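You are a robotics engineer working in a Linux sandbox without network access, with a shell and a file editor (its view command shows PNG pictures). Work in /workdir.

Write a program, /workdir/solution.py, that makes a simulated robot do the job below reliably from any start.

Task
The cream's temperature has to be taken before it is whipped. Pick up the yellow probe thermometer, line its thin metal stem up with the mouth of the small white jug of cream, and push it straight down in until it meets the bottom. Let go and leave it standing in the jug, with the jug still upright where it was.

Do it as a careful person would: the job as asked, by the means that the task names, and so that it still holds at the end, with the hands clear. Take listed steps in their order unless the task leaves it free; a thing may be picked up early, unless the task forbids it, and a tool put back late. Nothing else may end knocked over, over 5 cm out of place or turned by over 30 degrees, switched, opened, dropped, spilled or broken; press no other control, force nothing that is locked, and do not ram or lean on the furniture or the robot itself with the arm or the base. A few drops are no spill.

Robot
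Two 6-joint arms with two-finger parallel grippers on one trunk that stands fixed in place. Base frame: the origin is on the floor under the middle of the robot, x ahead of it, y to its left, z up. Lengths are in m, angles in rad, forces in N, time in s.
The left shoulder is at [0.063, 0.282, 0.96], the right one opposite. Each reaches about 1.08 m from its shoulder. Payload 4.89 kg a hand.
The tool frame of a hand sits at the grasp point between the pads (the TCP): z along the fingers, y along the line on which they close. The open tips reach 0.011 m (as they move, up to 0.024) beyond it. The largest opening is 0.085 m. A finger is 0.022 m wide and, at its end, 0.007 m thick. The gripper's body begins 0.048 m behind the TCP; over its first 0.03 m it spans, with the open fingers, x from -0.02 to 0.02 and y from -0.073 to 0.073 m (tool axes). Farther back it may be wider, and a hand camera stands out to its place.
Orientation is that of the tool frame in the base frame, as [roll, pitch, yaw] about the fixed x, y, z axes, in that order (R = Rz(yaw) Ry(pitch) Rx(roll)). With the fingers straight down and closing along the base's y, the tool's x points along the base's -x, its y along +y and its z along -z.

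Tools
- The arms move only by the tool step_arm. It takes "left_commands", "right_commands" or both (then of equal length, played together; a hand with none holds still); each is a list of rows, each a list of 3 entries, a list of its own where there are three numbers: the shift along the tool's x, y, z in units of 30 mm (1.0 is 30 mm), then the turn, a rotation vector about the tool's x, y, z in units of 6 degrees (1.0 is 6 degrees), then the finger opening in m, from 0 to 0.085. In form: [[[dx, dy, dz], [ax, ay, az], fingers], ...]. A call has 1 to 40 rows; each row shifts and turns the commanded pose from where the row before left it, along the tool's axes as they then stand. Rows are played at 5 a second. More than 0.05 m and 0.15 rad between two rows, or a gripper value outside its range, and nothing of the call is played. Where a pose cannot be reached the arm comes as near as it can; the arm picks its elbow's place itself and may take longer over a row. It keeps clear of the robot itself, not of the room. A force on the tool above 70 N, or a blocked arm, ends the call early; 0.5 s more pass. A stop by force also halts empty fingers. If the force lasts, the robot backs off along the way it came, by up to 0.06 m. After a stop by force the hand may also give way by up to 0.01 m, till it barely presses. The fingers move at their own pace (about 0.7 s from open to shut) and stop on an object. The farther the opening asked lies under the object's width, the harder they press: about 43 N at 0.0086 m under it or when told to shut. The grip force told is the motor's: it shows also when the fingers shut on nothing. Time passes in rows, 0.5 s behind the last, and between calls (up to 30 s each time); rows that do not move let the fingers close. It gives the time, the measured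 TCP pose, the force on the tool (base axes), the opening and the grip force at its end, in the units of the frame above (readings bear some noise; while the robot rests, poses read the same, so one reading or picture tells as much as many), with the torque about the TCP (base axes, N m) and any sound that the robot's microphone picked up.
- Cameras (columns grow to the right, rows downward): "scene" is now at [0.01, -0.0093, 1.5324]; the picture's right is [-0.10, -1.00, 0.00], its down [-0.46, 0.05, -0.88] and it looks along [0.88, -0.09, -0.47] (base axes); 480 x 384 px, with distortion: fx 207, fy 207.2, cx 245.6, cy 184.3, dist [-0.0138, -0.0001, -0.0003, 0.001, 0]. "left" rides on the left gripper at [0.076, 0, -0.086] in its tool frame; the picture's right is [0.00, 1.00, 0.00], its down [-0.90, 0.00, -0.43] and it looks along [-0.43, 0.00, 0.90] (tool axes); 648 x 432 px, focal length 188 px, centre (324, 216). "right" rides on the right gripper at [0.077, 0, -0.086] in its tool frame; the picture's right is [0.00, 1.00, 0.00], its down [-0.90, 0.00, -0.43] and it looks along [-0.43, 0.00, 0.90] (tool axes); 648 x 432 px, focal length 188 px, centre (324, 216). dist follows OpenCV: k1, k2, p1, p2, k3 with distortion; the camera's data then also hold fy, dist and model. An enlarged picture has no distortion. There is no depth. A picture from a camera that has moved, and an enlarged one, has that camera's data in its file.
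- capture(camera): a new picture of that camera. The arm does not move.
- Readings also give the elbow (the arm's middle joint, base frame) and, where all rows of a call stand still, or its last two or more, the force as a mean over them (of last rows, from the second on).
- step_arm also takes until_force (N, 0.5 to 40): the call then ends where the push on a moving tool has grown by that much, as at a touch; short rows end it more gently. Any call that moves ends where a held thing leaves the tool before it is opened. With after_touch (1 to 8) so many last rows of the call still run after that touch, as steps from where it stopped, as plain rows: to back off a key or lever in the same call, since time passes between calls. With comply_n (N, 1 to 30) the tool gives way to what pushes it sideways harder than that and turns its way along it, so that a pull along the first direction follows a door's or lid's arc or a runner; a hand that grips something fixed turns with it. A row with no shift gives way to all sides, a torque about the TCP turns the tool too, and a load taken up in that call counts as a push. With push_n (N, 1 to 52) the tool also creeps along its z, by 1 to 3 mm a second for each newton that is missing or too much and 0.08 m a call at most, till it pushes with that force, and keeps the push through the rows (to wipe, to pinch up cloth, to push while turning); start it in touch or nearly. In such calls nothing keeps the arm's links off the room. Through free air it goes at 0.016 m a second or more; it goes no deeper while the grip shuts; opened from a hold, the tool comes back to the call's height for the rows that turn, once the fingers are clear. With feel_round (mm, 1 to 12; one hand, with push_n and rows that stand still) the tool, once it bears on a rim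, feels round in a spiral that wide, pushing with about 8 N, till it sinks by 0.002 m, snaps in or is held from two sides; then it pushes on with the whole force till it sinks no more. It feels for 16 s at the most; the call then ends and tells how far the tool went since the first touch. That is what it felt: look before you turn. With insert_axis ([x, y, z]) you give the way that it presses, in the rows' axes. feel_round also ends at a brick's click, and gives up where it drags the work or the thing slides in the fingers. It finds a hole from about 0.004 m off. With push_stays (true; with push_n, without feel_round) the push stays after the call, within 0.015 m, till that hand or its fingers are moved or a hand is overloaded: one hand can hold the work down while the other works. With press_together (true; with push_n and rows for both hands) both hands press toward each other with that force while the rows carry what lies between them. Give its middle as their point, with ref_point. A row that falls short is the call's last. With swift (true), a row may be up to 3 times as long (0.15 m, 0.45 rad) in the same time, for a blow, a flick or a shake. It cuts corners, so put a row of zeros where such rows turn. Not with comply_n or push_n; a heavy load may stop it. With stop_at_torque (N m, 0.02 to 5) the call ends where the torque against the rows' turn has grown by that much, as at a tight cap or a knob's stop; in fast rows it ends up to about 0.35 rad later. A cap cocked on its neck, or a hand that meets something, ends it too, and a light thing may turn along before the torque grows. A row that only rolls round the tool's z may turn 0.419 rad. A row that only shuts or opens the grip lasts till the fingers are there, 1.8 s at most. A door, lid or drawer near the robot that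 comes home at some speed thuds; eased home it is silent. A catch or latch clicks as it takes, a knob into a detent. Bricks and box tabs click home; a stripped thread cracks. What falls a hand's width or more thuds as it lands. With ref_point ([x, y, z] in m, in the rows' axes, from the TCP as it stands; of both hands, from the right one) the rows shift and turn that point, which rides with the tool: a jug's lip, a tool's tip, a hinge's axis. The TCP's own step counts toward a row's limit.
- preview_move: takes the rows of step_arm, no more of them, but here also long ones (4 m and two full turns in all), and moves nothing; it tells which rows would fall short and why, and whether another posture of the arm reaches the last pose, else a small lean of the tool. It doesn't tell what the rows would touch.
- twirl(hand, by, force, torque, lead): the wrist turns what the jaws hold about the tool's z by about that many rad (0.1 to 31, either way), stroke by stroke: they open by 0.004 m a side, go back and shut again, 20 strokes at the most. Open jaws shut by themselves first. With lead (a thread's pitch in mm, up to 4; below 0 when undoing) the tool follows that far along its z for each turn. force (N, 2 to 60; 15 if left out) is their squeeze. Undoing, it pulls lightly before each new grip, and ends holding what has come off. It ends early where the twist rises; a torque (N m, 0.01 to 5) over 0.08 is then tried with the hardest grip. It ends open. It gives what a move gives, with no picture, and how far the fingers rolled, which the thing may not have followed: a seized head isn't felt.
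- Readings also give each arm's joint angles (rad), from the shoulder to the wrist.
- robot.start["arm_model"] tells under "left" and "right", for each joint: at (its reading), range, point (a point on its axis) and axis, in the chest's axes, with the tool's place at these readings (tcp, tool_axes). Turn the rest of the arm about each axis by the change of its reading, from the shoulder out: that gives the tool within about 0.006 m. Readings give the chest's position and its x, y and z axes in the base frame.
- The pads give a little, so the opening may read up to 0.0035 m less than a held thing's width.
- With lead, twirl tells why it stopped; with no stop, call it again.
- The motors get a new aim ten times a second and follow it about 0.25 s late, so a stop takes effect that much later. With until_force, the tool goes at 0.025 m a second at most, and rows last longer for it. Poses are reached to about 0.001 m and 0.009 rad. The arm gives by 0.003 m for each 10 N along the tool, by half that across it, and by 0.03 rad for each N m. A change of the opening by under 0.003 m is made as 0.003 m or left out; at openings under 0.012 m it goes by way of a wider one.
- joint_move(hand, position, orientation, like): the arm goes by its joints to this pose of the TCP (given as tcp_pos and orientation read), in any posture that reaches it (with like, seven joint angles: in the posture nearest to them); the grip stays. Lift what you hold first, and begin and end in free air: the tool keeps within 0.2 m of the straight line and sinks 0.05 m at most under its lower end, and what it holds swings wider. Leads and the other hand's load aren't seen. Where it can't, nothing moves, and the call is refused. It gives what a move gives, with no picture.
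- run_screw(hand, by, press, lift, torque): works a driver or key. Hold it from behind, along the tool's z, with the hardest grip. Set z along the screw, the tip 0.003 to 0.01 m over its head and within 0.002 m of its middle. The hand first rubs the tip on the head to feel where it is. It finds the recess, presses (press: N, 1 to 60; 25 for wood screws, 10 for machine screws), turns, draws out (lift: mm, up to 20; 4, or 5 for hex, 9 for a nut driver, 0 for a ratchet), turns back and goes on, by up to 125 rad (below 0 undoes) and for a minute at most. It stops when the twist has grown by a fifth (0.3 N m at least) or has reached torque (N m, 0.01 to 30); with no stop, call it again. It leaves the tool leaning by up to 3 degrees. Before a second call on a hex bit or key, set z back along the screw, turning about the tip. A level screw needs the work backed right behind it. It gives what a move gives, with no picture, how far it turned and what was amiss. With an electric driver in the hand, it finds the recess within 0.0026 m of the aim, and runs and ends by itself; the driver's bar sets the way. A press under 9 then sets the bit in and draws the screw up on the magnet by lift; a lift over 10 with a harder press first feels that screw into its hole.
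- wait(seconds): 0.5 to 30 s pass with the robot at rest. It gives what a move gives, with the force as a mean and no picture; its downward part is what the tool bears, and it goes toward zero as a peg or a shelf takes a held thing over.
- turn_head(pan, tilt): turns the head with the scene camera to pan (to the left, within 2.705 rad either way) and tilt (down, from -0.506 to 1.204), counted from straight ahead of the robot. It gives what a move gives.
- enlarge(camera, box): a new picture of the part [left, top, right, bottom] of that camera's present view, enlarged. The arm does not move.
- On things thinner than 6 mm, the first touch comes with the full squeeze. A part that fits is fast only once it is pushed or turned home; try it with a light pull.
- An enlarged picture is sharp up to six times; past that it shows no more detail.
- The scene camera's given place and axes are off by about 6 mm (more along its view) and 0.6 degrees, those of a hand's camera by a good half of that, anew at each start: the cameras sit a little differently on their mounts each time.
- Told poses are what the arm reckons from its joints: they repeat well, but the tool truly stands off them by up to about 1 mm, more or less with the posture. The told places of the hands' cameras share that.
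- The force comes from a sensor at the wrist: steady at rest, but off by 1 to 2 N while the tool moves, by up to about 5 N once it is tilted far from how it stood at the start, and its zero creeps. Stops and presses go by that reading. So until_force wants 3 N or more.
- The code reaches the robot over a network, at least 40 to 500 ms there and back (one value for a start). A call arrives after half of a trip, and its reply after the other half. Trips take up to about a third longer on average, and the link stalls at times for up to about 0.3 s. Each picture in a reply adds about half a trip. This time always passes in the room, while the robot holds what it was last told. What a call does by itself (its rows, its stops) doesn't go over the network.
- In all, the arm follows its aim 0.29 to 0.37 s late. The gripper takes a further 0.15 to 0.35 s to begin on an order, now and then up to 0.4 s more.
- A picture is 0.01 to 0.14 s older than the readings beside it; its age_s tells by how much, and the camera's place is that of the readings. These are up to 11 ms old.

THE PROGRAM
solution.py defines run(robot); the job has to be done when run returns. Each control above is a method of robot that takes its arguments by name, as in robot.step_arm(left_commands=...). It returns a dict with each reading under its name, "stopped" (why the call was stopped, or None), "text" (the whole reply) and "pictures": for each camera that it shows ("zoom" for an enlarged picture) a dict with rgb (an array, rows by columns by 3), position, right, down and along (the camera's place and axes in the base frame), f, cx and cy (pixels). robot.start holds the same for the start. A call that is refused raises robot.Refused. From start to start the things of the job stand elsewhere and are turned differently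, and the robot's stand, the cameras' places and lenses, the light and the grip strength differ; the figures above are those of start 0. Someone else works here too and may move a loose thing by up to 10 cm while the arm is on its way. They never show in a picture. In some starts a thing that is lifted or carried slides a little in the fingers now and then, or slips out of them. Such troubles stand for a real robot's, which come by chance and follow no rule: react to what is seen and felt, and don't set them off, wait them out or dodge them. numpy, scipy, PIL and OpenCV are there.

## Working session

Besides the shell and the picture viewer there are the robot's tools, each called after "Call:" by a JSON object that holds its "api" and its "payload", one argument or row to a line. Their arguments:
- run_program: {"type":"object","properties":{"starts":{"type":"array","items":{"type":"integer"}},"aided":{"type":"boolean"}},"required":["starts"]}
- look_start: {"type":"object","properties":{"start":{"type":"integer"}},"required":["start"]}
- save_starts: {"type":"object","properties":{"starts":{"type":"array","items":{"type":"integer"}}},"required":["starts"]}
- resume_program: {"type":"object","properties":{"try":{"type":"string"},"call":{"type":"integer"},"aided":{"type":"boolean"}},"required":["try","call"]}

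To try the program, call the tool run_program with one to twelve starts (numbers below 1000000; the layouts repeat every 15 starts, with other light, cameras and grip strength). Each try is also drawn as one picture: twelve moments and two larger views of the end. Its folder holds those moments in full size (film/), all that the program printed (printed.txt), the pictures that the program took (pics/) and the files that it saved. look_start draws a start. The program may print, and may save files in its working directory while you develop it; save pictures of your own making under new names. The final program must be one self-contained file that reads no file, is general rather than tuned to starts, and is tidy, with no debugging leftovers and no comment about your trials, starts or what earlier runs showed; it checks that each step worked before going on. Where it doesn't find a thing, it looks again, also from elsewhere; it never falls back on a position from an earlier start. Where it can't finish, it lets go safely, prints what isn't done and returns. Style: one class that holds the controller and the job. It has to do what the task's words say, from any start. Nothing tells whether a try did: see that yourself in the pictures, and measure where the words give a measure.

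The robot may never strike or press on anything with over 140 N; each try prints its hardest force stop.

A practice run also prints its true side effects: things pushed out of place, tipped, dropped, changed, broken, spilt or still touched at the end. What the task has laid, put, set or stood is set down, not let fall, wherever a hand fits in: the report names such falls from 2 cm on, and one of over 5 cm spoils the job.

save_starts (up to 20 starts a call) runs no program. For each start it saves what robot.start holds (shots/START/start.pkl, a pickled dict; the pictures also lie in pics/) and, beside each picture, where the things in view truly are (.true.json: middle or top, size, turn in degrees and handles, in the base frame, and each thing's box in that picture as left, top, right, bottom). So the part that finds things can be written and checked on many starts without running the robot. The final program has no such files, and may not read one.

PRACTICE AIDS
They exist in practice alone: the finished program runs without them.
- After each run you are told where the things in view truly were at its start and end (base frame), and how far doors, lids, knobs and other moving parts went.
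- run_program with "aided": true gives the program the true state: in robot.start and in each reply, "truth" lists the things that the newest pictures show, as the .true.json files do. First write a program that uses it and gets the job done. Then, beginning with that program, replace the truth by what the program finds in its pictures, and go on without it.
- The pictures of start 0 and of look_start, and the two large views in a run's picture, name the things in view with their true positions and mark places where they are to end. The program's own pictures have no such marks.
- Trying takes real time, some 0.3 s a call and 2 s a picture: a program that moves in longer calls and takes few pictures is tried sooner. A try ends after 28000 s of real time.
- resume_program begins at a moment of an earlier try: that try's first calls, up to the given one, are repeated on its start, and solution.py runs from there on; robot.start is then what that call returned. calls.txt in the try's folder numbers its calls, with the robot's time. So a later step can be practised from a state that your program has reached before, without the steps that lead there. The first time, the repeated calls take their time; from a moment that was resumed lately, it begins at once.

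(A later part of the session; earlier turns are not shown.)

```bash
cd /workdir && wc -l main.py && sed -n 1,420p main.py
```

```text
1118 main.py
"""Stand the probe thermometer in the jug of cream.

The head camera surveys the counter and the hand cameras take the close looks.
One hand picks the thermometer up by its handle, turns it upright, pushes it
straight down to the bottom of the jug and eases it against the rim before
letting go, since it would topple the jug if it fell over by itself.  Where no
hand can do both the pick and the push, the thermometer is first laid down at a
handier place.

Poses are 4 x 4 matrices, singly or in stacks.  The thermometer's own frame sits
in the middle of its handle, with x toward the tip and y between the two faces
that the pads hold.  A "grip" is the thermometer's pose in the tool frame.
"""
import itertools

import cv2
import numpy as np
from scipy.optimize import least_squares
from scipy.spatial.transform import Rotation

UP = np.array([0.0, 0.0, 1.0])
HANDS = ("left", "right")
SIDE = {"left": -1.0, "right": 1.0}

# The robot's links, m.
SHOULDER = {"left": np.array([0.06, 0.42, 0.96]), "right": np.array([0.06, -0.42, 0.96])}
UPPER_ARM, FOREARM, WRIST_ASIDE, WRIST, HAND = 0.425, 0.392, 0.134, 0.1, 0.242
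FINGER_TIP, FINGER_HALF_WIDTH = 0.0235, 0.011
BODY_SLOPE = 0.72  # the gripper's body fills its camera's view below this slope
WIDE, AJAR, SHUT = 0.085, 0.055, 0.0

# Sizes of the things, m.  Round ones are (radius of the rim, height of the rim).
COUNTER_HEIGHT = 0.87
HANDLE_LENGTH, HANDLE_WIDTH, HANDLE_BEVEL, GROOVE_AT, TIP_AT = 0.13, 0.024, 0.004, 0.03, 0.195
JUG, DREDGER, BOWL = (0.043, 0.11), (0.034, 0.095), (0.115, 0.167)
WHISK, BASE = (0.09, 0.55), (0.135, 0.03)  # the whipper above and below its bowl
JUG_FLOOR, JUG_WITH_HANDLE = 0.004, 0.085
REST_FOOT, REST_LEAN = 0.033, np.radians(33.0)  # tip at the wall, stem at the opposite rim

HOVER = 0.03      # of the tip over the rim
STAND_OFF = 0.07  # of the fingers before a grasp and after a release
TOUCH = 4.0       # N
USABLE = 0.25     # least ease (see Job.ease) of a pose that is used


def unit(v):
    return v / np.linalg.norm(v, axis=-1, keepdims=True)


def dot(a, b):
    return (a * b).sum(-1)


def level(heading):
    """Horizontal unit vectors."""
    return np.stack([np.cos(heading), np.sin(heading), np.zeros_like(heading)], -1)


def frame(x, z, origin):
    x, z, origin = np.broadcast_arrays(x, z, origin)
    pose = np.zeros(x.shape[:-1] + (4, 4))
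    pose[..., :3, :] = np.stack([x, np.cross(z, x), z, origin], -1)
    pose[..., 3, 3] = 1.0
    return pose


def shifted(pose, by):
    """The pose moved by a vector of its parent frame."""
    return frame(pose[..., :3, 0], pose[..., :3, 2], pose[..., :3, 3] + by)


def backed(pose, by):
    """The tool pose drawn back along its fingers."""
    return shifted(pose, -by * pose[..., :3, 2])


def carry(pose, points):
    """Points of a frame, seen from its parent."""
    return points @ np.swapaxes(pose[..., :3, :3], -1, -2) + pose[..., None, :3, 3]


def difference(a, b):
    """Shift and rotation vector from pose a to pose b, in the axes of a."""
    step = np.linalg.inv(a) @ b
    return step[:3, 3], Rotation.from_matrix(step[:3, :3]).as_rotvec()


def near(a, b, metres, degrees):
    shift, turn = difference(a, b)
    return np.linalg.norm(shift) < metres and np.linalg.norm(turn) < np.radians(degrees)


def corners(middle, reach):
    """Of a box that has this reach to either side of its middle."""
    return middle + np.array(list(itertools.product((-1, 1), repeat=3))) * reach


def hull(pixels):
    return pixels[cv2.convexHull(pixels.astype(np.float32), returnPoints=False)[:, 0]]


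def outward(polygon):
    """Normals of the sides of a hull."""
    return unit((np.roll(polygon, -1, 0) - polygon)[:, ::-1] * [1, -1])


def outside(polygon, pixels):
    """How far pixels lie outside a hull; below 0 inside."""
    return (pixels @ outward(polygon).T - dot(polygon, outward(polygon))).max(1)


def walk(polygon, count=200):
    """Evenly spaced points round a hull, and its normals there."""
    ring = np.vstack([polygon, polygon[:1]])
    walked = np.concatenate([[0], np.cumsum(np.linalg.norm(np.diff(ring, axis=0), axis=1))])
    stops = np.linspace(0, walked[-1], count, endpoint=False)
    points = np.column_stack([np.interp(stops, walked, ring[:, k]) for k in (0, 1)])
    return points, outward(polygon)[np.searchsorted(walked, stops, "right") - 1]


def common_area(*hulls):
    common = hulls[0].astype(np.float32)
    for other in hulls[1:]:
        area, common = cv2.intersectConvexConvex(common, other.astype(np.float32))
        if area < 1:
            return 0.0
    return cv2.contourArea(common)


def sample(image, pixels):
    return cv2.remap(image, pixels.astype(np.float32), None, cv2.INTER_LINEAR, borderMode=cv2.BORDER_REPLICATE)


class Job:
    """The controller and the job.  A RuntimeError means that the job cannot go on."""

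    def __init__(self, robot):
        self.robot = robot
        self.now = robot.start
        self.fingers = {hand: WIDE for hand in HANDS}
        self.lens = dict(robot.start["pictures"])
        self.mount = {hand: np.linalg.inv(self.tool(hand)) @ self.eye_of(self.lens[hand]) for hand in HANDS}
        self.head_fix, self.hand_fix = np.eye(3), np.eye(4)
        self.counter = COUNTER_HEIGHT
        self.jug = self.dredger = self.bowl = None  # middles of their rims
        self.probe = None                           # pose of the thermometer while no hand has it
        self.probe_seen = False                     # a hand's camera has shown it there since it was last touched
        self.holder = self.grip = None
        self.left_standing = None                   # its pose when it was let go in the jug, pushed home
        self.misses = 0
        self.random = np.random.default_rng(0)

    # ------------------------------------------------------------------ arm model

    @staticmethod
    def joints_for(hand, pose):
        """Joint angles, elbow up, for tool poses; NaN where they are out of reach."""
        side, x, z = SIDE[hand], pose[..., :3, 0], pose[..., :3, 2]
        wrist = pose[..., :3, 3] - HAND * z - SHOULDER[hand]
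        with np.errstate(invalid="ignore", divide="ignore"):
            heading = (np.arctan2(wrist[..., 1], wrist[..., 0])
                       - np.arcsin(side * WRIST_ASIDE / np.hypot(wrist[..., 0], wrist[..., 1])))
            ahead, across = level(heading), level(heading + np.pi / 2)
            link = unit(np.cross(z, across))
            out, up = dot(wrist - WRIST * link, ahead), (wrist - WRIST * link)[..., 2]
            elbow = np.arccos((out ** 2 + up ** 2 - UPPER_ARM ** 2 - FOREARM ** 2) / (2 * UPPER_ARM * FOREARM))
            lift = np.arctan2(out, up) - np.arctan2(FOREARM * np.sin(elbow), UPPER_ARM + FOREARM * np.cos(elbow))
            pitch = lift + elbow + np.pi / 2 - np.arctan2(dot(link, ahead), link[..., 2])
            swing = np.arccos(side * dot(z, across))
            roll = side * np.arctan2(-dot(x, np.cross(z, link)), -dot(x, link))
        return np.stack([side * heading, lift, elbow, pitch, swing, roll], -1)

    @staticmethod
    def posture(hand, joints):
        """The tool pose at these joint angles, and balls (middles, radii) that fill the arm and hand."""
        side = SIDE[hand]
        _, lift, elbow, pitch, swing, roll = np.moveaxis(joints[..., None], -2, 0)
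        ahead, across = level(side * joints[..., 0]), level(side * joints[..., 0] + np.pi / 2)

        def slope(angle):
            return np.sin(angle) * ahead + np.cos(angle) * UP

        link = slope(lift + elbow - pitch + np.pi / 2)
        bend = SHOULDER[hand] + UPPER_ARM * slope(lift)
        cuff = bend + FOREARM * slope(lift + elbow)
        knuckle = cuff + side * WRIST_ASIDE * across
        z = side * np.cos(swing) * across + np.sin(swing) * np.cross(across, link)
        x = -np.cos(roll) * link - np.sin(side * roll) * np.cross(z, link)
        tool = frame(x, z, knuckle + WRIST * link + HAND * z)
        arm = ([bend + t * (cuff - bend) for t in (0.3, 0.55, 0.7, 0.85)]
               + [cuff + side * t * across for t in (-0.012, 0.04, 0.09)]
               + [knuckle + t * link for t in (-0.02, 0.03, 0.065)])
        gripper = np.array([[0, 0, -0.262, 0.045], [0, 0, -0.21, 0.045], [0, 0, -0.16, 0.045],
                            [0, 0, -0.115, 0.045], [-0.04, 0, -0.115, 0.025], [0.076, 0, -0.095, 0.022],
                            [0, 0.04, -0.075, 0.028], [0, -0.04, -0.075, 0.028],
                            [0, 0.04, -0.04, 0.02], [0, -0.04, -0.04, 0.02],
                            [0, 0.028, 0.005, 0.015], [0, -0.028, 0.005, 0.015]])
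        middles = np.concatenate([np.stack(arm, -2), carry(tool, gripper[:, :3])], -2)
        return tool, middles, np.concatenate([np.full(len(arm), 0.045), gripper[:, 3]])

    def columns(self):
        """Upright cylinders (x, y, radius, top) round the things that must not be touched."""
        found = []
        if self.jug is not None:
            found.append([*self.jug[:2], JUG_WITH_HANDLE, self.jug[2]])
        if self.dredger is not None:
            found.append([*self.dredger[:2], DREDGER[0] + 0.005, self.dredger[2]])
        if self.bowl is not None:
            found += [[*self.bowl[:2], radius, self.counter + height] for radius, height in (WHISK, BOWL, BASE)]
        return found

    def clearance(self, middles, radii, columns):
        """Room between balls and the columns or the bounds of the working space."""
        x, y, z = np.moveaxis(middles, -1, 0)
        side_bound = 0.585 if self.jug is None else max(0.585, self.jug[1] + 0.13)
        room = np.minimum(np.maximum(side_bound - y, 0.1 - x), np.maximum(1.53 - z, 0.8 - x))
        for cx, cy, radius, top in columns:
            aside, above = np.hypot(x - cx, y - cy) - radius, z - top
            outside = np.hypot(np.maximum(aside, 0), np.maximum(above, 0))
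            room = np.minimum(room, np.where(outside > 0, outside, np.maximum(aside, above)))
        return room - radii

    def ease(self, hand, joints, grip=None, working=False):
        """How well the arm can stand at these angles: 1 with room to spare, 0 or less not at all.

        With a grip the thermometer in the hand counts too.  A working hand may have its
        fingers on the counter.
        """
        tool, middles, radii = self.posture(hand, joints)
        columns = self.columns()
        for probe in (self.probe, self.left_standing):
            if probe is not None and not working:
                columns += [[x, y, 0.015, z + 0.015] for x, y, z in carry(probe, self.spine())]
        if grip is not None:
            middles = np.concatenate([middles, carry(tool @ grip, self.spine())], -2)
            radii = np.concatenate([radii, np.where(self.spine()[:, 0] < HANDLE_LENGTH / 2, 0.015, 0.003)])
        over_counter = np.maximum(middles[..., 2] - self.counter, 0.55 - middles[..., 0]) - radii
        if working:
            over_counter = over_counter[..., radii > 0.021]
        room = np.minimum(self.clearance(middles, radii, columns).min(-1), over_counter.min(-1))
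        _, _, elbow, pitch, swing, roll = np.moveaxis(joints, -1, 0)
        margins = [room / 0.05, (elbow - 0.08) / 0.5, (2.8 - elbow) / 0.2, (4.7 - pitch) / 0.3, (pitch + 1.1) / 0.3,
                   (np.sin(swing) - 0.3) / 0.3, (3.02 - np.abs(roll)) / 0.2, np.ones_like(room)]
        return np.nan_to_num(np.min(margins, 0), nan=-9.0)

    def work_ease(self, hand, *poses):
        """The least ease over tool poses that the hand passes in straight moves, one after the other."""
        joints = [self.joints_for(hand, pose) for pose in poses]
        least = self.ease(hand, joints[0], working=True)
        for before, after in zip(joints, joints[1:]):
            least = np.minimum(least, self.ease(hand, after, working=True))
            least = np.where(np.abs(after - before)[..., 5] > np.pi, -9.0, least)
        return least

    @staticmethod
    def spine():
        """Points along the thermometer, in its own frame."""
        return np.linspace(-0.055, TIP_AT, 9)[:, None] * [1.0, 0.0, 0.0]

    # ------------------------------------------------------------------ moving

    def tool(self, hand):
        axes = Rotation.from_euler("xyz", self.now[hand + "_orientation"]).as_matrix()
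        return frame(axes[:, 0], axes[:, 2], np.array(self.now[hand + "_tcp_pos"]))

    def play(self, hand, poses, **options):
        """Lead the tool through these poses.  False where the move was stopped."""
        rows = []
        for before, after in zip([self.tool(hand), *poses], poses):
            shift, turn = difference(before, after)
            rows.append([(shift / 0.03).tolist(), (turn / np.radians(6)).tolist(), self.fingers[hand]])
        for part in np.array_split(np.arange(len(rows)), (len(rows) + 39) // 40):
            self.now = self.robot.step_arm(**{hand + "_commands": [rows[i] for i in part]}, **options)
            if self.now["stopped"]:
                return False
        return True

    def straight(self, hand, goal, step=0.02, **options):
        start = self.tool(hand)
        shift, turn = difference(start, goal)
        count = int(max(np.linalg.norm(shift) / step, np.linalg.norm(turn) / 0.06)) + 1
        shares = np.arange(1, count + 1)[:, None] / count
        axes = Rotation.from_rotvec(shares * turn).as_matrix()
        return self.play(hand, start @ frame(axes[..., 0], axes[..., 2], shares * shift), **options)

    def travel(self, hand, goal):
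        """Go to a tool pose on a curve of the joints that keeps clear of everything known."""
        grip = self.grip if self.holder == hand else None
        start, end = self.joints_for(hand, self.tool(hand)), self.joints_for(hand, goal)
        if np.isnan(start).any():
            start = np.delete(self.now[hand + "_joint angles"], 2)

        def curve(bends, shares):
            t = shares[:, None]
            return start + t * (end - start) + 4 * t * (1 - t) * ((1 - t) * bends[..., :1, :] + t * bends[..., 1:, :])

        shares = np.linspace(0, 1, 33)
        wanted = np.interp(shares, [0, 0.25, 0.75, 1], [self.ease(hand, start, grip), 1, 1, self.ease(hand, end, grip)])
        best = np.zeros((2, 6))
        for spread in (0.3, 0.2, 0.1, 0.05):
            bends = best + self.random.normal(0, spread, (250, 2, 6)) * self.random.random((250, 1, 1))
            bends[0] = best
            joints = curve(bends, shares)
            lack = np.maximum(wanted - self.ease(hand, joints, grip), 0).max(-1)
            cost = 3 * lack + 0.3 * np.linalg.norm(bends, axis=(1, 2))
            if grip is not None:
                load = (self.posture(hand, joints)[0] @ grip)[..., :3, 3]
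                cost += 8 * np.maximum(self.front() - load[..., 0], 0).mean(-1) + 2 * load[..., 2].mean(-1)
            best = bends[cost.argmin()]
        if self.ease(hand, curve(best, shares), grip).min() < min(0.1, wanted[0] - 0.1):
            return False

        fine = np.linspace(0, 1, 400)
        poses = self.posture(hand, curve(best, fine))[0]
        moved = np.linalg.norm(np.diff(poses[:, :3, 3], axis=0), axis=1)
        turned = np.linalg.norm(np.diff(poses[:, :3, :3], axis=0), axis=(1, 2)) / np.sqrt(2)
        rows = np.concatenate([[0], np.cumsum(np.maximum(moved / 0.035, turned / 0.11))])
        count = int(1.25 * rows[-1]) + 2
        pace = np.cumsum(np.minimum(np.minimum(np.arange(1, count + 1), np.arange(count, 0, -1)), 3))
        return self.play(hand, self.posture(hand, curve(best, np.interp(pace / pace[-1] * rows[-1], rows, fine)))[0])

    def set_fingers(self, hand, opening):
        self.fingers[hand] = opening
        self.now = self.robot.step_arm(**{hand + "_commands": [[[0, 0, 0], [0, 0, 0], opening]] * 3})

    @staticmethod
    def rest_pose(hand):
        """Drawn back, out of the head camera's view and the other arm's way."""
        return frame(level(np.pi), -UP, np.array([0.38, -0.43 * SIDE[hand], 1.2]))

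    def park(self, hand):
        if near(self.tool(hand), self.rest_pose(hand), 0.03, 10):
            return
        self.fingers[hand] = WIDE
        if not self.travel(hand, self.rest_pose(hand)):
            self.straight(hand, shifted(backed(self.tool(hand), 0.03), 0.04 * UP), until_force=10)
            if not self.travel(hand, self.rest_pose(hand)):
                raise RuntimeError(f"the {hand} arm found no clear way back")

    # ------------------------------------------------------------------ cameras

    @staticmethod
    def eye_of(picture):
        return frame(unit(np.array(picture["right"])), unit(np.array(picture["along"])), np.array(picture["position"]))

    def eye(self, camera):
        """The camera's pose, with what has been learnt about the error of its mount."""
        if camera in HANDS:
            return self.tool(camera) @ (self.hand_fix if camera == self.holder else np.eye(4)) @ self.mount[camera]
        pose = self.eye_of(self.lens[camera])
        pose[:3, :3] = self.head_fix @ pose[:3, :3]
        return pose

    @staticmethod
    def project(picture, points):
        seen = (points - picture["eye"][:3, 3]) @ picture["eye"][:3, :3]
        return seen[..., :2] / np.maximum(seen[..., 2:], 0.01) * picture["f"] + [picture["cx"], picture["cy"]]

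    @staticmethod
    def onto_level(picture, pixels, height):
        slopes = (pixels - [picture["cx"], picture["cy"]]) / picture["f"]
        rays = np.concatenate([slopes, np.ones_like(slopes[..., :1])], -1) @ picture["eye"][:3, :3].T
        return picture["eye"][:3, 3] + rays * (height - picture["eye"][2, 3]) / np.minimum(rays[..., 2:], -0.01)

    def view(self, camera, points):
        """An enlarged picture that takes in these points."""
        lens = dict(self.lens[camera], eye=self.eye(camera))
        full = np.array(lens["rgb"].shape[1::-1], float)
        pixels = self.project(lens, points)
        low, high = np.clip(pixels.min(0), 0, full), np.clip(pixels.max(0), 0, full)
        size = full * np.clip(((high - low) / full).max(), 1 / 6, 0.9)
        corner = np.clip((low + high - size) / 2, 0, full - size)
        box = [int(v) for v in (*corner, *(corner + size))]
        picture = self.robot.enlarge(camera=camera, box=box)["pictures"]["zoom"]
        return dict(picture, eye=self.eye(camera), window=self.window(picture, camera in HANDS))

    @staticmethod
    def window(picture, from_hand):
        """The hull of the part of a picture that the gripper's body doesn't hide."""
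        bottom, right = np.array(picture["rgb"].shape[:2]) - 1.0
        if from_hand:
            bottom = np.clip(picture["cy"] + BODY_SLOPE * picture["f"], 1.0, bottom)
        return hull(np.array([[0, 0], [right, 0], [right, bottom], [0, bottom]]))

    def panorama(self):
        """The whole counter from the head, put together from enlarged pictures."""
        tiles = [self.view("scene", corners([0.93, y, self.counter + 0.08], [0.28, 0.13, 0.09]))
                 for y in (0.36, 0.04, -0.28, -0.55)]
        f = max(tile["f"] for tile in tiles)
        size = np.array(tiles[0]["rgb"].shape[1::-1])
        boxes = np.array([(np.array([[0, 0], size]) - [t["cx"], t["cy"]]) * f / t["f"] for t in tiles])
        low, high = boxes[:, 0].min(0), boxes[:, 1].max(0)
        rgb = np.zeros((*(high - low).astype(int)[::-1], 3), np.uint8)
        for tile, (corner, _) in zip(tiles, boxes):
            placing = np.column_stack([np.eye(2) * f / tile["f"], corner - low])
            cv2.warpAffine(tile["rgb"], placing, rgb.shape[1::-1], rgb, borderMode=cv2.BORDER_TRANSPARENT)
        picture = {"rgb": rgb, "f": f, "cx": -low[0], "cy": -low[1], "eye": tiles[0]["eye"]}
        return dict(picture, window=self.window(picture, False))

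    # ------------------------------------------------------------------ finding round things

    def find_rim(self, picture, shape, middle, reach, walls=0.0, avoid=None):
        """The middle of a level rim within a box, and the share of its outline that shows as an edge.

        walls is the weight of the two upright edges under the rim.
        """
        radius, height = shape
        scale = picture["f"] / np.linalg.norm(middle - picture["eye"][:3, 3])  # pixels per metre
        grey = np.log(picture["rgb"].astype(np.float32).mean(2) + 20)
        blur = max(0.8, 0.0006 * scale)
        grey = cv2.GaussianBlur(grey, (0, 0), blur)
        slope = np.dstack([cv2.Sobel(grey, cv2.CV_32F, 1, 0), cv2.Sobel(grey, cv2.CV_32F, 0, 1)]) * blur / 8
        angles = np.linspace(0, 2 * np.pi, 48, endpoint=False)

        def edge_share(points, tangents):
            pixels = self.project(picture, points)
            along = unit(self.project(picture, points + 0.001 * tangents) - pixels)
            seen = cv2.remap(slope, pixels.astype(np.float32), None, cv2.INTER_LINEAR)
            power = dot(seen, seen)
            square = 1 - dot(seen, along) ** 2 / (power + 1e-12)
```

```bash
cd /workdir && sed -n 420,780p main.py
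```

```text
            square = 1 - dot(seen, along) ** 2 / (power + 1e-12)
            return (power / (power + 0.01 ** 2) * (square ** 6 - 0.2) / 0.8).mean(-1)

        def score(middles):
            value = edge_share(middles[:, None] + radius * level(angles), level(angles + np.pi / 2))
            if walls:
                aside = unit(np.cross(middles - picture["eye"][:3, 3], UP))[:, None]
                drops = np.linspace(0.15, 0.85, 8)[:, None] * height * UP
                points = np.concatenate([middles[:, None] + s * radius * aside - drops for s in (-1, 1)], 1)
                value = (1 - walls) * value + walls * edge_share(points, UP)
            if avoid is not None:
                value[np.linalg.norm((middles - avoid)[:, :2], axis=1) < JUG[0] + radius - 0.015] = -1
            return value

        for step in (0.003, 0.0007):
            spans = [np.arange(-(r // step), r // step + 1) * step for r in reach]
            middles = middle + np.stack(np.meshgrid(*spans), -1).reshape(-1, 3)
            values = np.concatenate([score(part) for part in np.array_split(middles, len(middles) // 5000 + 1)])
            middle, reach = middles[values.argmax()], np.minimum(reach, 0.004)
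        return middles[values > values.max() - 0.02].mean(0), values.max()

    def find_on_counter(self, picture, shape, x, y, reach, least, **options):
        middle = np.array([x, y, self.counter + shape[1]])
        middle, share = self.find_rim(picture, shape, middle, [*reach, 0.0], **options)
        return middle if share > least else None

    def find_jug(self, picture, x, y, reach):
        return self.find_on_counter(picture, JUG, x, y, reach, 0.42)

    def jug_from_head(self):
        """Where the head now sees the jug, near its last place; None if it doesn't."""
        picture = self.view("scene", corners(self.jug - 0.02 * UP, [0.16, 0.16, 0.03]))
        return self.find_jug(picture, *self.jug[:2], (0.13, 0.13))

    # ------------------------------------------------------------------ finding the thermometer

    @staticmethod
    def yellowness(picture):
        """How much yellow each pixel has, plain and as a share of its brightness, with the colour cast taken out."""
        rgb = cv2.GaussianBlur(picture["rgb"].astype(np.float32), (0, 0), 0.7)
        colours = rgb[::4, ::4].reshape(-1, 3) + 10
        rgb /= np.median(colours / colours.mean(1, keepdims=True), 0)
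        red, green, blue = np.moveaxis(rgb, -1, 0)
        amount = np.minimum(red, green) - blue
        return amount, amount / (rgb.max(2) + 12)

    def yellow_patches(self, picture):
        """Hulls that may be the handle: its display can split it, and shiny things nearby mirror it."""
        amount, purity = self.yellowness(picture)
        purity[int(picture["window"][:, 1].max()) + 1:] = 0
        for least in (0.35, 0.5):
            mask = cv2.morphologyEx((purity > least).astype(np.uint8), cv2.MORPH_OPEN, np.ones((3, 3), np.uint8))
            _, labels = cv2.connectedComponents(mask)
            weights = np.bincount(labels.ravel(), (mask * amount * purity).ravel())
            main, *others = [hull(np.argwhere(labels == k)[:, ::-1].astype(float)) for k in np.argsort(-weights)[:3]
                             if k and weights[k] > max(500, 0.04 * weights.max())] or [None]
            if main is None:
                return
            for count in range(len(others) + 1):
                for parts in itertools.combinations(others, count):
                    yield hull(np.vstack([main, *parts]))

    def silhouettes(self, picture, pose, mirrored):
        """Outlines of the handle at this pose: alone, and with the mirror image that it may have in the counter."""
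        halves = np.array([HANDLE_LENGTH, HANDLE_WIDTH, HANDLE_WIDTH]) / 2 - HANDLE_BEVEL * (1 - np.eye(3))
        points = carry(pose, np.concatenate([corners(0.0, half) for half in halves]))
        alone = hull(self.project(picture, points))
        if not mirrored:
            return alone, alone
        return alone, hull(np.vstack([alone, self.project(picture, points * [1, 1, -1] + 2 * self.counter * UP)]))

    def overlap(self, picture, patch, pose, mirrored=False):
        """How well the yellow patch and the handle's outline cover each other, from 0 to 1."""
        least, most = self.silhouettes(picture, pose, mirrored)
        in_view = max(common_area(least, picture["window"]), 0.3 * common_area(least), 1.0)
        return min(common_area(patch, least) / in_view, common_area(patch, most) / max(common_area(patch), 1.0))

    def patch_at(self, picture, pose, mirrored=False):
        """The yellow patch that agrees best with the handle at this pose, and its overlap."""
        return max(((patch, self.overlap(picture, patch, pose, mirrored)) for patch in self.yellow_patches(picture)),
                   key=lambda found: found[1], default=(None, 0.0))

    def fit_handle(self, outlines, pose_at, spread, mirrored=False, noise=2.0):
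        """The pose pose_at(v), for a v of about the given spread, that fits (picture, outline points) pairs."""
        outlines = [(picture, points[outside(picture["window"], points) < -3]) for picture, points in outlines]

        def misfit(v):
            pose, parts = pose_at(v * spread), [v]
            for picture, points in outlines:
                least, most = self.silhouettes(picture, pose, mirrored)
                parts.append((np.minimum(outside(least, points), 0) + np.maximum(outside(most, points), 0)) / noise)
            return np.concatenate(parts)

        v = np.zeros(len(spread))
        for loss in ("soft_l1", "cauchy"):
            v = least_squares(misfit, v, loss=loss, max_nfev=40).x
        return pose_at(v * spread)

    def edges(self, picture, patch, facing, spread):
        """Points of the patch's edge, finer than a pixel, where it faces a direction to within an angle."""
        points, normals = walk(patch, 400)
        steps = np.arange(-3.5, 3.1, 0.5)
        amount = sample(self.yellowness(picture)[0], points[:, None] + steps[:, None] * normals[:, None])
        fall = np.maximum(-np.diff(amount), 0)
        found = points + normals * (fall ** 2 @ (steps[1:] - 0.25) / (dot(fall, fall) + 1e-9))[:, None]
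        return found[(fall.sum(1) > 15) & (normals @ unit(facing) > np.cos(np.radians(spread)))]

    def lying(self, x, y, heading):
        x, y, heading = np.broadcast_arrays(x, y, heading)
        return frame(level(heading), UP, np.stack([x, y, np.full(x.shape, self.counter + HANDLE_WIDTH / 2)], -1))

    def upright(self, tip, heading):
        """The thermometer standing on its tip, with its frame's z turned toward a heading."""
        return frame(-UP, level(heading), tip + TIP_AT * UP)

    def leaning(self, heading, toward, share=1.0, first_tip=None):
        """The thermometer in the jug, this share of the way from upright to resting on the rim."""
        floor = self.jug + (JUG_FLOOR - JUG[1]) * UP
        first_tip = floor if first_tip is None else first_tip
        lean, way = REST_LEAN * share, level(toward)
        tip = first_tip + min(1.0, 1.2 * share) * (floor - REST_FOOT * way - first_tip) * [1, 1, 0]
        axis = np.cos(lean) * UP + np.sin(lean) * way
        face = level(heading)
        face = face + dot(face, way)[..., None] * ((np.cos(lean) - 1) * way - np.sin(lean) * UP)
        return frame(-axis, face, tip + 0.002 * np.sin(lean) * UP + TIP_AT * axis)

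    def find_lying(self, picture, patch):
        """The thermometer flat on the counter, either way round, and how well that fits."""
        points = self.onto_level(picture, patch, self.counter + HANDLE_WIDTH / 2)[:, :2]
        middle, (length, width), angle = cv2.minAreaRect(points.astype(np.float32) * 1000)
        guess = np.array([middle[0] / 1000, middle[1] / 1000, np.radians(angle + (90 if width > length else 0))])
        pose = self.fit_handle([(picture, walk(patch)[0])], lambda v: self.lying(*guess + v), [0.02, 0.02, 0.3], True)
        return pose, self.overlap(picture, patch, pose, mirrored=True)

    def find_leaning(self, picture, patch):
        """The thermometer resting in the jug, and how well that fits."""
        ways = np.radians(np.arange(0, 360, 4.0))
        fits = [self.overlap(picture, patch, pose) for pose in self.leaning(ways, ways)]
        if max(fits) < 0.3:
            return None, 0.0
        toward = ways[np.argmax(fits)]

        def pose_at(v):
            return shifted(self.leaning(toward + v[3], toward + v[0]), [v[1], v[2], 0])

        pose = self.fit_handle([(picture, walk(patch)[0])], pose_at, [0.1, 0.001, 0.001, 0.5])
        return pose, self.overlap(picture, patch, pose)

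    def stem_sign(self, picture, pose):
        """Evidence that the stem leaves the handle at its +x end: a thin line there, and the groove near it."""
        grey = np.log(cv2.GaussianBlur(picture["rgb"].astype(np.float32), (0, 0), 0.7) + 20)

        def shades(along, aside, above):
            points = np.stack(np.broadcast_arrays(along[:, None], aside, above), -1)
            return sample(grey, self.project(picture, carry(pose, points))).mean(-1)

        evidence = []
        for end in (1, -1):
            along, aside = np.linspace(0.075, 0.15, 40), np.arange(-0.012, 0.0121, 0.0005)
            line = 0.0
            for slant in np.linspace(-0.06, 0.06, 9):
                strip = shades(end * along, aside + slant * (along[:, None] - 0.065), 0.0)
                ridge = np.abs(strip[:, 7:-7] - (strip[:, :-14] + strip[:, 14:]) / 2)
                ridge -= np.abs(strip[:, :-14] - strip[:, 14:]) / 2
                line = max(line, np.percentile(ridge, 35, axis=0).max())
            top = shades(end * np.arange(0.012, 0.048, 0.0005), np.linspace(-0.005, 0.005, 7), HANDLE_WIDTH / 2).mean(1)
            groove = ((top[:-20] + top[20:]) / 2 - top[10:-10]).max()
            evidence.append(np.sqrt(line) + np.sqrt(max(groove, 0.0)))
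        return evidence[0] - evidence[1]

    def find_probe(self, picture, close=True):
        """The pose of the thermometer on the counter or in the jug; None if it isn't seen well enough."""
        patches = list(self.yellow_patches(picture))
        if not patches:
            return None
        pose, fit = max((self.find_lying(picture, patch) for patch in patches), key=lambda found: found[1])
        if self.jug is not None:
            in_jug, jug_fit = max((self.find_leaning(picture, patch) for patch in patches), key=lambda found: found[1])
            if jug_fit > max(0.7, fit if self.left_standing is None else fit - 0.2):
                return in_jug
        if close and fit < 0.75:
            return None
        return pose if self.stem_sign(picture, pose) > 0 else pose @ np.diag([-1.0, -1.0, 1.0, 1.0])

    @staticmethod
    def is_in_jug(pose):
        return pose[2, 0] < -0.5

    def holding(self):
        return -0.004 < self.now[self.holder + "_opening"] - HANDLE_WIDTH < 0.007

    def seen_grip(self):
        """The thermometer's pose in the tool frame as the holding hand's camera shows it, or None.

        Between the fingers the handle is in deep shade, so the fine measure rests on its two ends.
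        """
        hand, tool = self.holder, self.tool(self.holder)
        pose, spread = tool @ self.grip, [0.02, 0.003, 0.01, 0.2]

        def pose_at(v):
            axes = Rotation.from_rotvec([0, v[3], 0]).as_matrix()
            return pose @ frame(axes[:, 0], axes[:, 2], v[:3])

        whole = self.view(hand, carry(pose, corners(0.0, [0.09, 0.02, 0.015])))
        patch, _ = self.patch_at(whole, pose)
        if patch is None:
            return None
        pose = self.fit_handle([(whole, walk(patch)[0])], pose_at, spread)
        near_end = np.array([0.052 * np.sign(self.grip[0, 0]), 0.0, 0.008])
        close = self.view(hand, carry(pose, corners(near_end, [0.022, 0.02, 0.004])))
        end_patch, _ = self.patch_at(close, pose)
        if end_patch is None:
            return None
        outlines = [(whole, self.edges(whole, patch, np.array([0.0, 1.0]), 15)),
                    (close, self.edges(close, end_patch, np.array([0.0, -1.0]), 110))]
        pose = self.fit_handle(outlines, pose_at, spread, noise=0.5)
        return np.linalg.inv(tool) @ pose if self.overlap(whole, patch, pose) > 0.7 else None

    def check_grip(self):
        """Follow a slide of the thermometer in the fingers.  False if it is no longer held."""
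        if not self.holding():
            hand, self.holder, self.grip = self.holder, None, None
            self.set_fingers(hand, AJAR)
            return False
        seen = self.seen_grip()
        if seen is not None and not near(self.grip, seen, 0.0015, 1.0):
            self.grip = seen
        return True

    # ------------------------------------------------------------------ looking round

    def front(self):
        """An x that is surely over the counter: as near as anything was seen standing on it."""
        feet = [thing[0] - shape[0] for thing, shape in ((self.jug, JUG), (self.dredger, DREDGER), (self.bowl, BOWL))
                if thing is not None]
        return min(feet, default=0.8) + 0.02

    def look_at(self, target, reach, hands=HANDS, tried=0):
        """Bring a hand's camera over a point, as steeply as it reaches, and take a picture."""
        pitch, swing, away = (v.reshape(-1, 1) for v in np.meshgrid(
            np.radians([0, 15, 30, 45, 60]), np.radians([-45, -20, 0, 20, 45]), [0.14, 0.18, 0.24]))
        options = []
        for hand in hands:
            out = target - SHOULDER[hand]
            ahead = level(np.arctan2(out[1], out[0]) + swing[:, 0])
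            z, x = np.sin(pitch) * ahead - np.cos(pitch) * UP, -np.cos(pitch) * ahead - np.sin(pitch) * UP
            poses = frame(x, z, target - (away + 0.05 * tried) * z - (0.04 - 0.05 * tried) * x)
            ease = self.ease(hand, self.joints_for(hand, poses))
            merit = (np.minimum(ease, 0.9) - (0.4 * pitch + 0.1 * np.abs(swing) + away)[:, 0]
                     - 0.1 * np.linalg.norm(target - self.tool(hand)[:3, 3]))
            options += [(m, hand, pose) for m, e, pose in zip(merit, ease, poses) if e > 0.4]
        for _, hand, pose in sorted(options, key=lambda option: -option[0])[:4]:
            self.park(HANDS[hand == "left"])
            self.fingers[hand] = WIDE
            if self.travel(hand, pose):
                return self.view(hand, corners(target, [reach, reach, 0.0]))
        return None

    def looks(self, guess, height, reach):
        """Pictures, each with the point it is aimed at: twice at a guessed place, then along the counter."""
        places = [] if guess is None else [(guess, 0), (guess, 1)]
        places += [(np.array([x, y, height]), 1) for x, y in ((0.85, 0.3), (0.85, 0.0), (0.85, -0.22), (1.05, 0.15))]
        for target, tried in places:
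            picture = self.look_at(target, reach + 0.08 * tried, tried=tried)
            if picture is not None:
                yield target, picture

    def survey(self):
        """Find the things from the head, with both arms out of the way."""
        for hand in HANDS:
            self.park(hand)
        self.lens["scene"] = self.robot.capture(camera="scene")["pictures"]["scene"]
        picture = self.panorama()
        self.jug = self.find_jug(picture, 0.93, 0.1, (0.3, 0.45))
        self.find_obstacles(picture)
        self.probe = self.find_probe(picture, close=False)
        return picture

    def find_obstacles(self, picture):
        self.dredger = self.find_on_counter(picture, DREDGER, 0.95, 0.05, (0.3, 0.45), 0.42, walls=0.4, avoid=self.jug)
        bowl = self.find_on_counter(picture, BOWL, 0.9, -0.45, (0.2, 0.18), 0.25)
        self.bowl = self.bowl if bowl is None else bowl

    def measure_jug(self, picture):
        """Measure the jug from a hand, and turn the head camera's axes so that it agrees."""
        from_head = self.jug
        for target, close in self.looks(from_head, self.counter + JUG[1], 0.17):
            self.jug = self.find_jug(close, *target[:2], (0.2, 0.2))
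            if self.jug is not None:
                break
            self.jug = from_head
        else:
            raise RuntimeError("the jug was not found standing upright")
        if from_head is not None and np.linalg.norm(self.jug - from_head) < 0.05:
            eye = self.eye("scene")[:3, 3]
            turn = Rotation.from_rotvec(np.cross(unit(from_head - eye), unit(self.jug - eye)))
            self.head_fix = turn.as_matrix() @ self.head_fix
        self.find_obstacles(dict(picture, eye=self.eye("scene")))

    def measure_probe(self):
        guess = None if self.probe is None else self.probe[:3, 3]
        for _, picture in self.looks(guess, self.counter, 0.2):
            pose = self.find_probe(picture)
            if pose is not None:
                self.probe, self.probe_seen = pose, True
                if self.dredger is not None:
                    dredger = self.find_on_counter(picture, DREDGER, *self.dredger[:2], (0.03, 0.03), 0.5, walls=0.4)
                    self.dredger = self.dredger if dredger is None else dredger
                return
        raise RuntimeError("the thermometer was not found")

    # ------------------------------------------------------------------ planning

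    @staticmethod
    def grip_for(tilt, along, roll=0.0):
        """Fingers tilted toward the tip and rolled to a side, camera on the tip's side, ends just off the counter."""
        x, y, z = Rotation.from_euler("YX", [-tilt, np.pi + roll]).as_matrix().T
        height = (-FINGER_TIP * z[2] + FINGER_HALF_WIDTH * abs(x[2]) + 0.023 * abs(y[2])
                  + 0.002 - HANDLE_WIDTH / 2)
        return np.linalg.inv(frame(x, z, np.array([along, 0.0, 0.0]) + height / z[2] * z))

    def grasp_ease(self, hand, probe, grip):
        pose = probe @ np.linalg.inv(grip)
        return self.work_ease(hand, backed(pose, STAND_OFF), pose, shifted(pose, STAND_OFF * UP))

    def plan_push(self, hand, grip, headings=None):
        """The best way to put the thermometer in the jug: (merit, its heading, the way that it will lean)."""
        headings = np.radians(np.arange(90, 271, 7.5)) if headings is None else headings
        heading, toward = np.meshgrid(headings, np.radians(np.arange(0, 360, 15.0)), indexing="ij")
        toward = toward + heading
        to_tool = np.linalg.inv(grip)
        above = self.upright(self.jug + HOVER * UP, heading[:, :1]) @ to_tool
        way = [self.leaning(heading, toward, share) @ to_tool for share in (0.0, 0.5, 1.0)]
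        ease = self.work_ease(hand, above, *way, backed(way[-1], STAND_OFF))

        _, middles, radii = self.posture(hand, self.joints_for(hand, above))
        sight = unit(self.eye("scene")[:3, 3] - self.jug)
        off_sight = (np.linalg.norm(np.cross(middles - self.jug, sight), axis=-1) - radii).min(-1)
        hidden = np.clip(1 - np.nan_to_num(off_sight) / 0.04, 0, 1.5)
        merit = np.where(ease > USABLE, ease - 0.25 * hidden + 0.05 * np.cos(4 * (toward - heading)), -9.0)
        best = np.unravel_index(merit.argmax(), merit.shape)
        return merit[best], heading[best], toward[best]

    def final_grips(self):
        """(merit, hand, grip) of the grips with which the thermometer can be pushed into the jug."""
        found = []
        for hand, tilt, along in itertools.product(HANDS, (5, 12, 20, 30, 40), (-0.012, 0.012)):
            grip = self.grip_for(np.radians(tilt), along)
            merit = self.plan_push(hand, grip)[0]
            if merit > -9:
                found.append((merit - 0.003 * abs(tilt - 25) - 2 * (along + 0.012), hand, grip))
        return found

    def grips(self, alongs, rolls, ways=(1, -1), tilts=range(-55, 56, 5)):
        """All grips of these kinds, and how awkward each is.  Way -1 has the camera on the side of the handle."""
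        kinds = [kind for kind in itertools.product(tilts, alongs, rolls, ways) if kind[0] * kind[3] > -35]
        grips = [np.diag([way, way, 1.0, 1.0]) @ self.grip_for(np.radians(tilt), along, np.radians(roll))
                 for tilt, along, roll, way in kinds]
        return np.array(grips), np.abs(kinds) @ [0.006, 2.0, 0.01, 0.0]

    def usable_grasps(self, grips, awkward):
```

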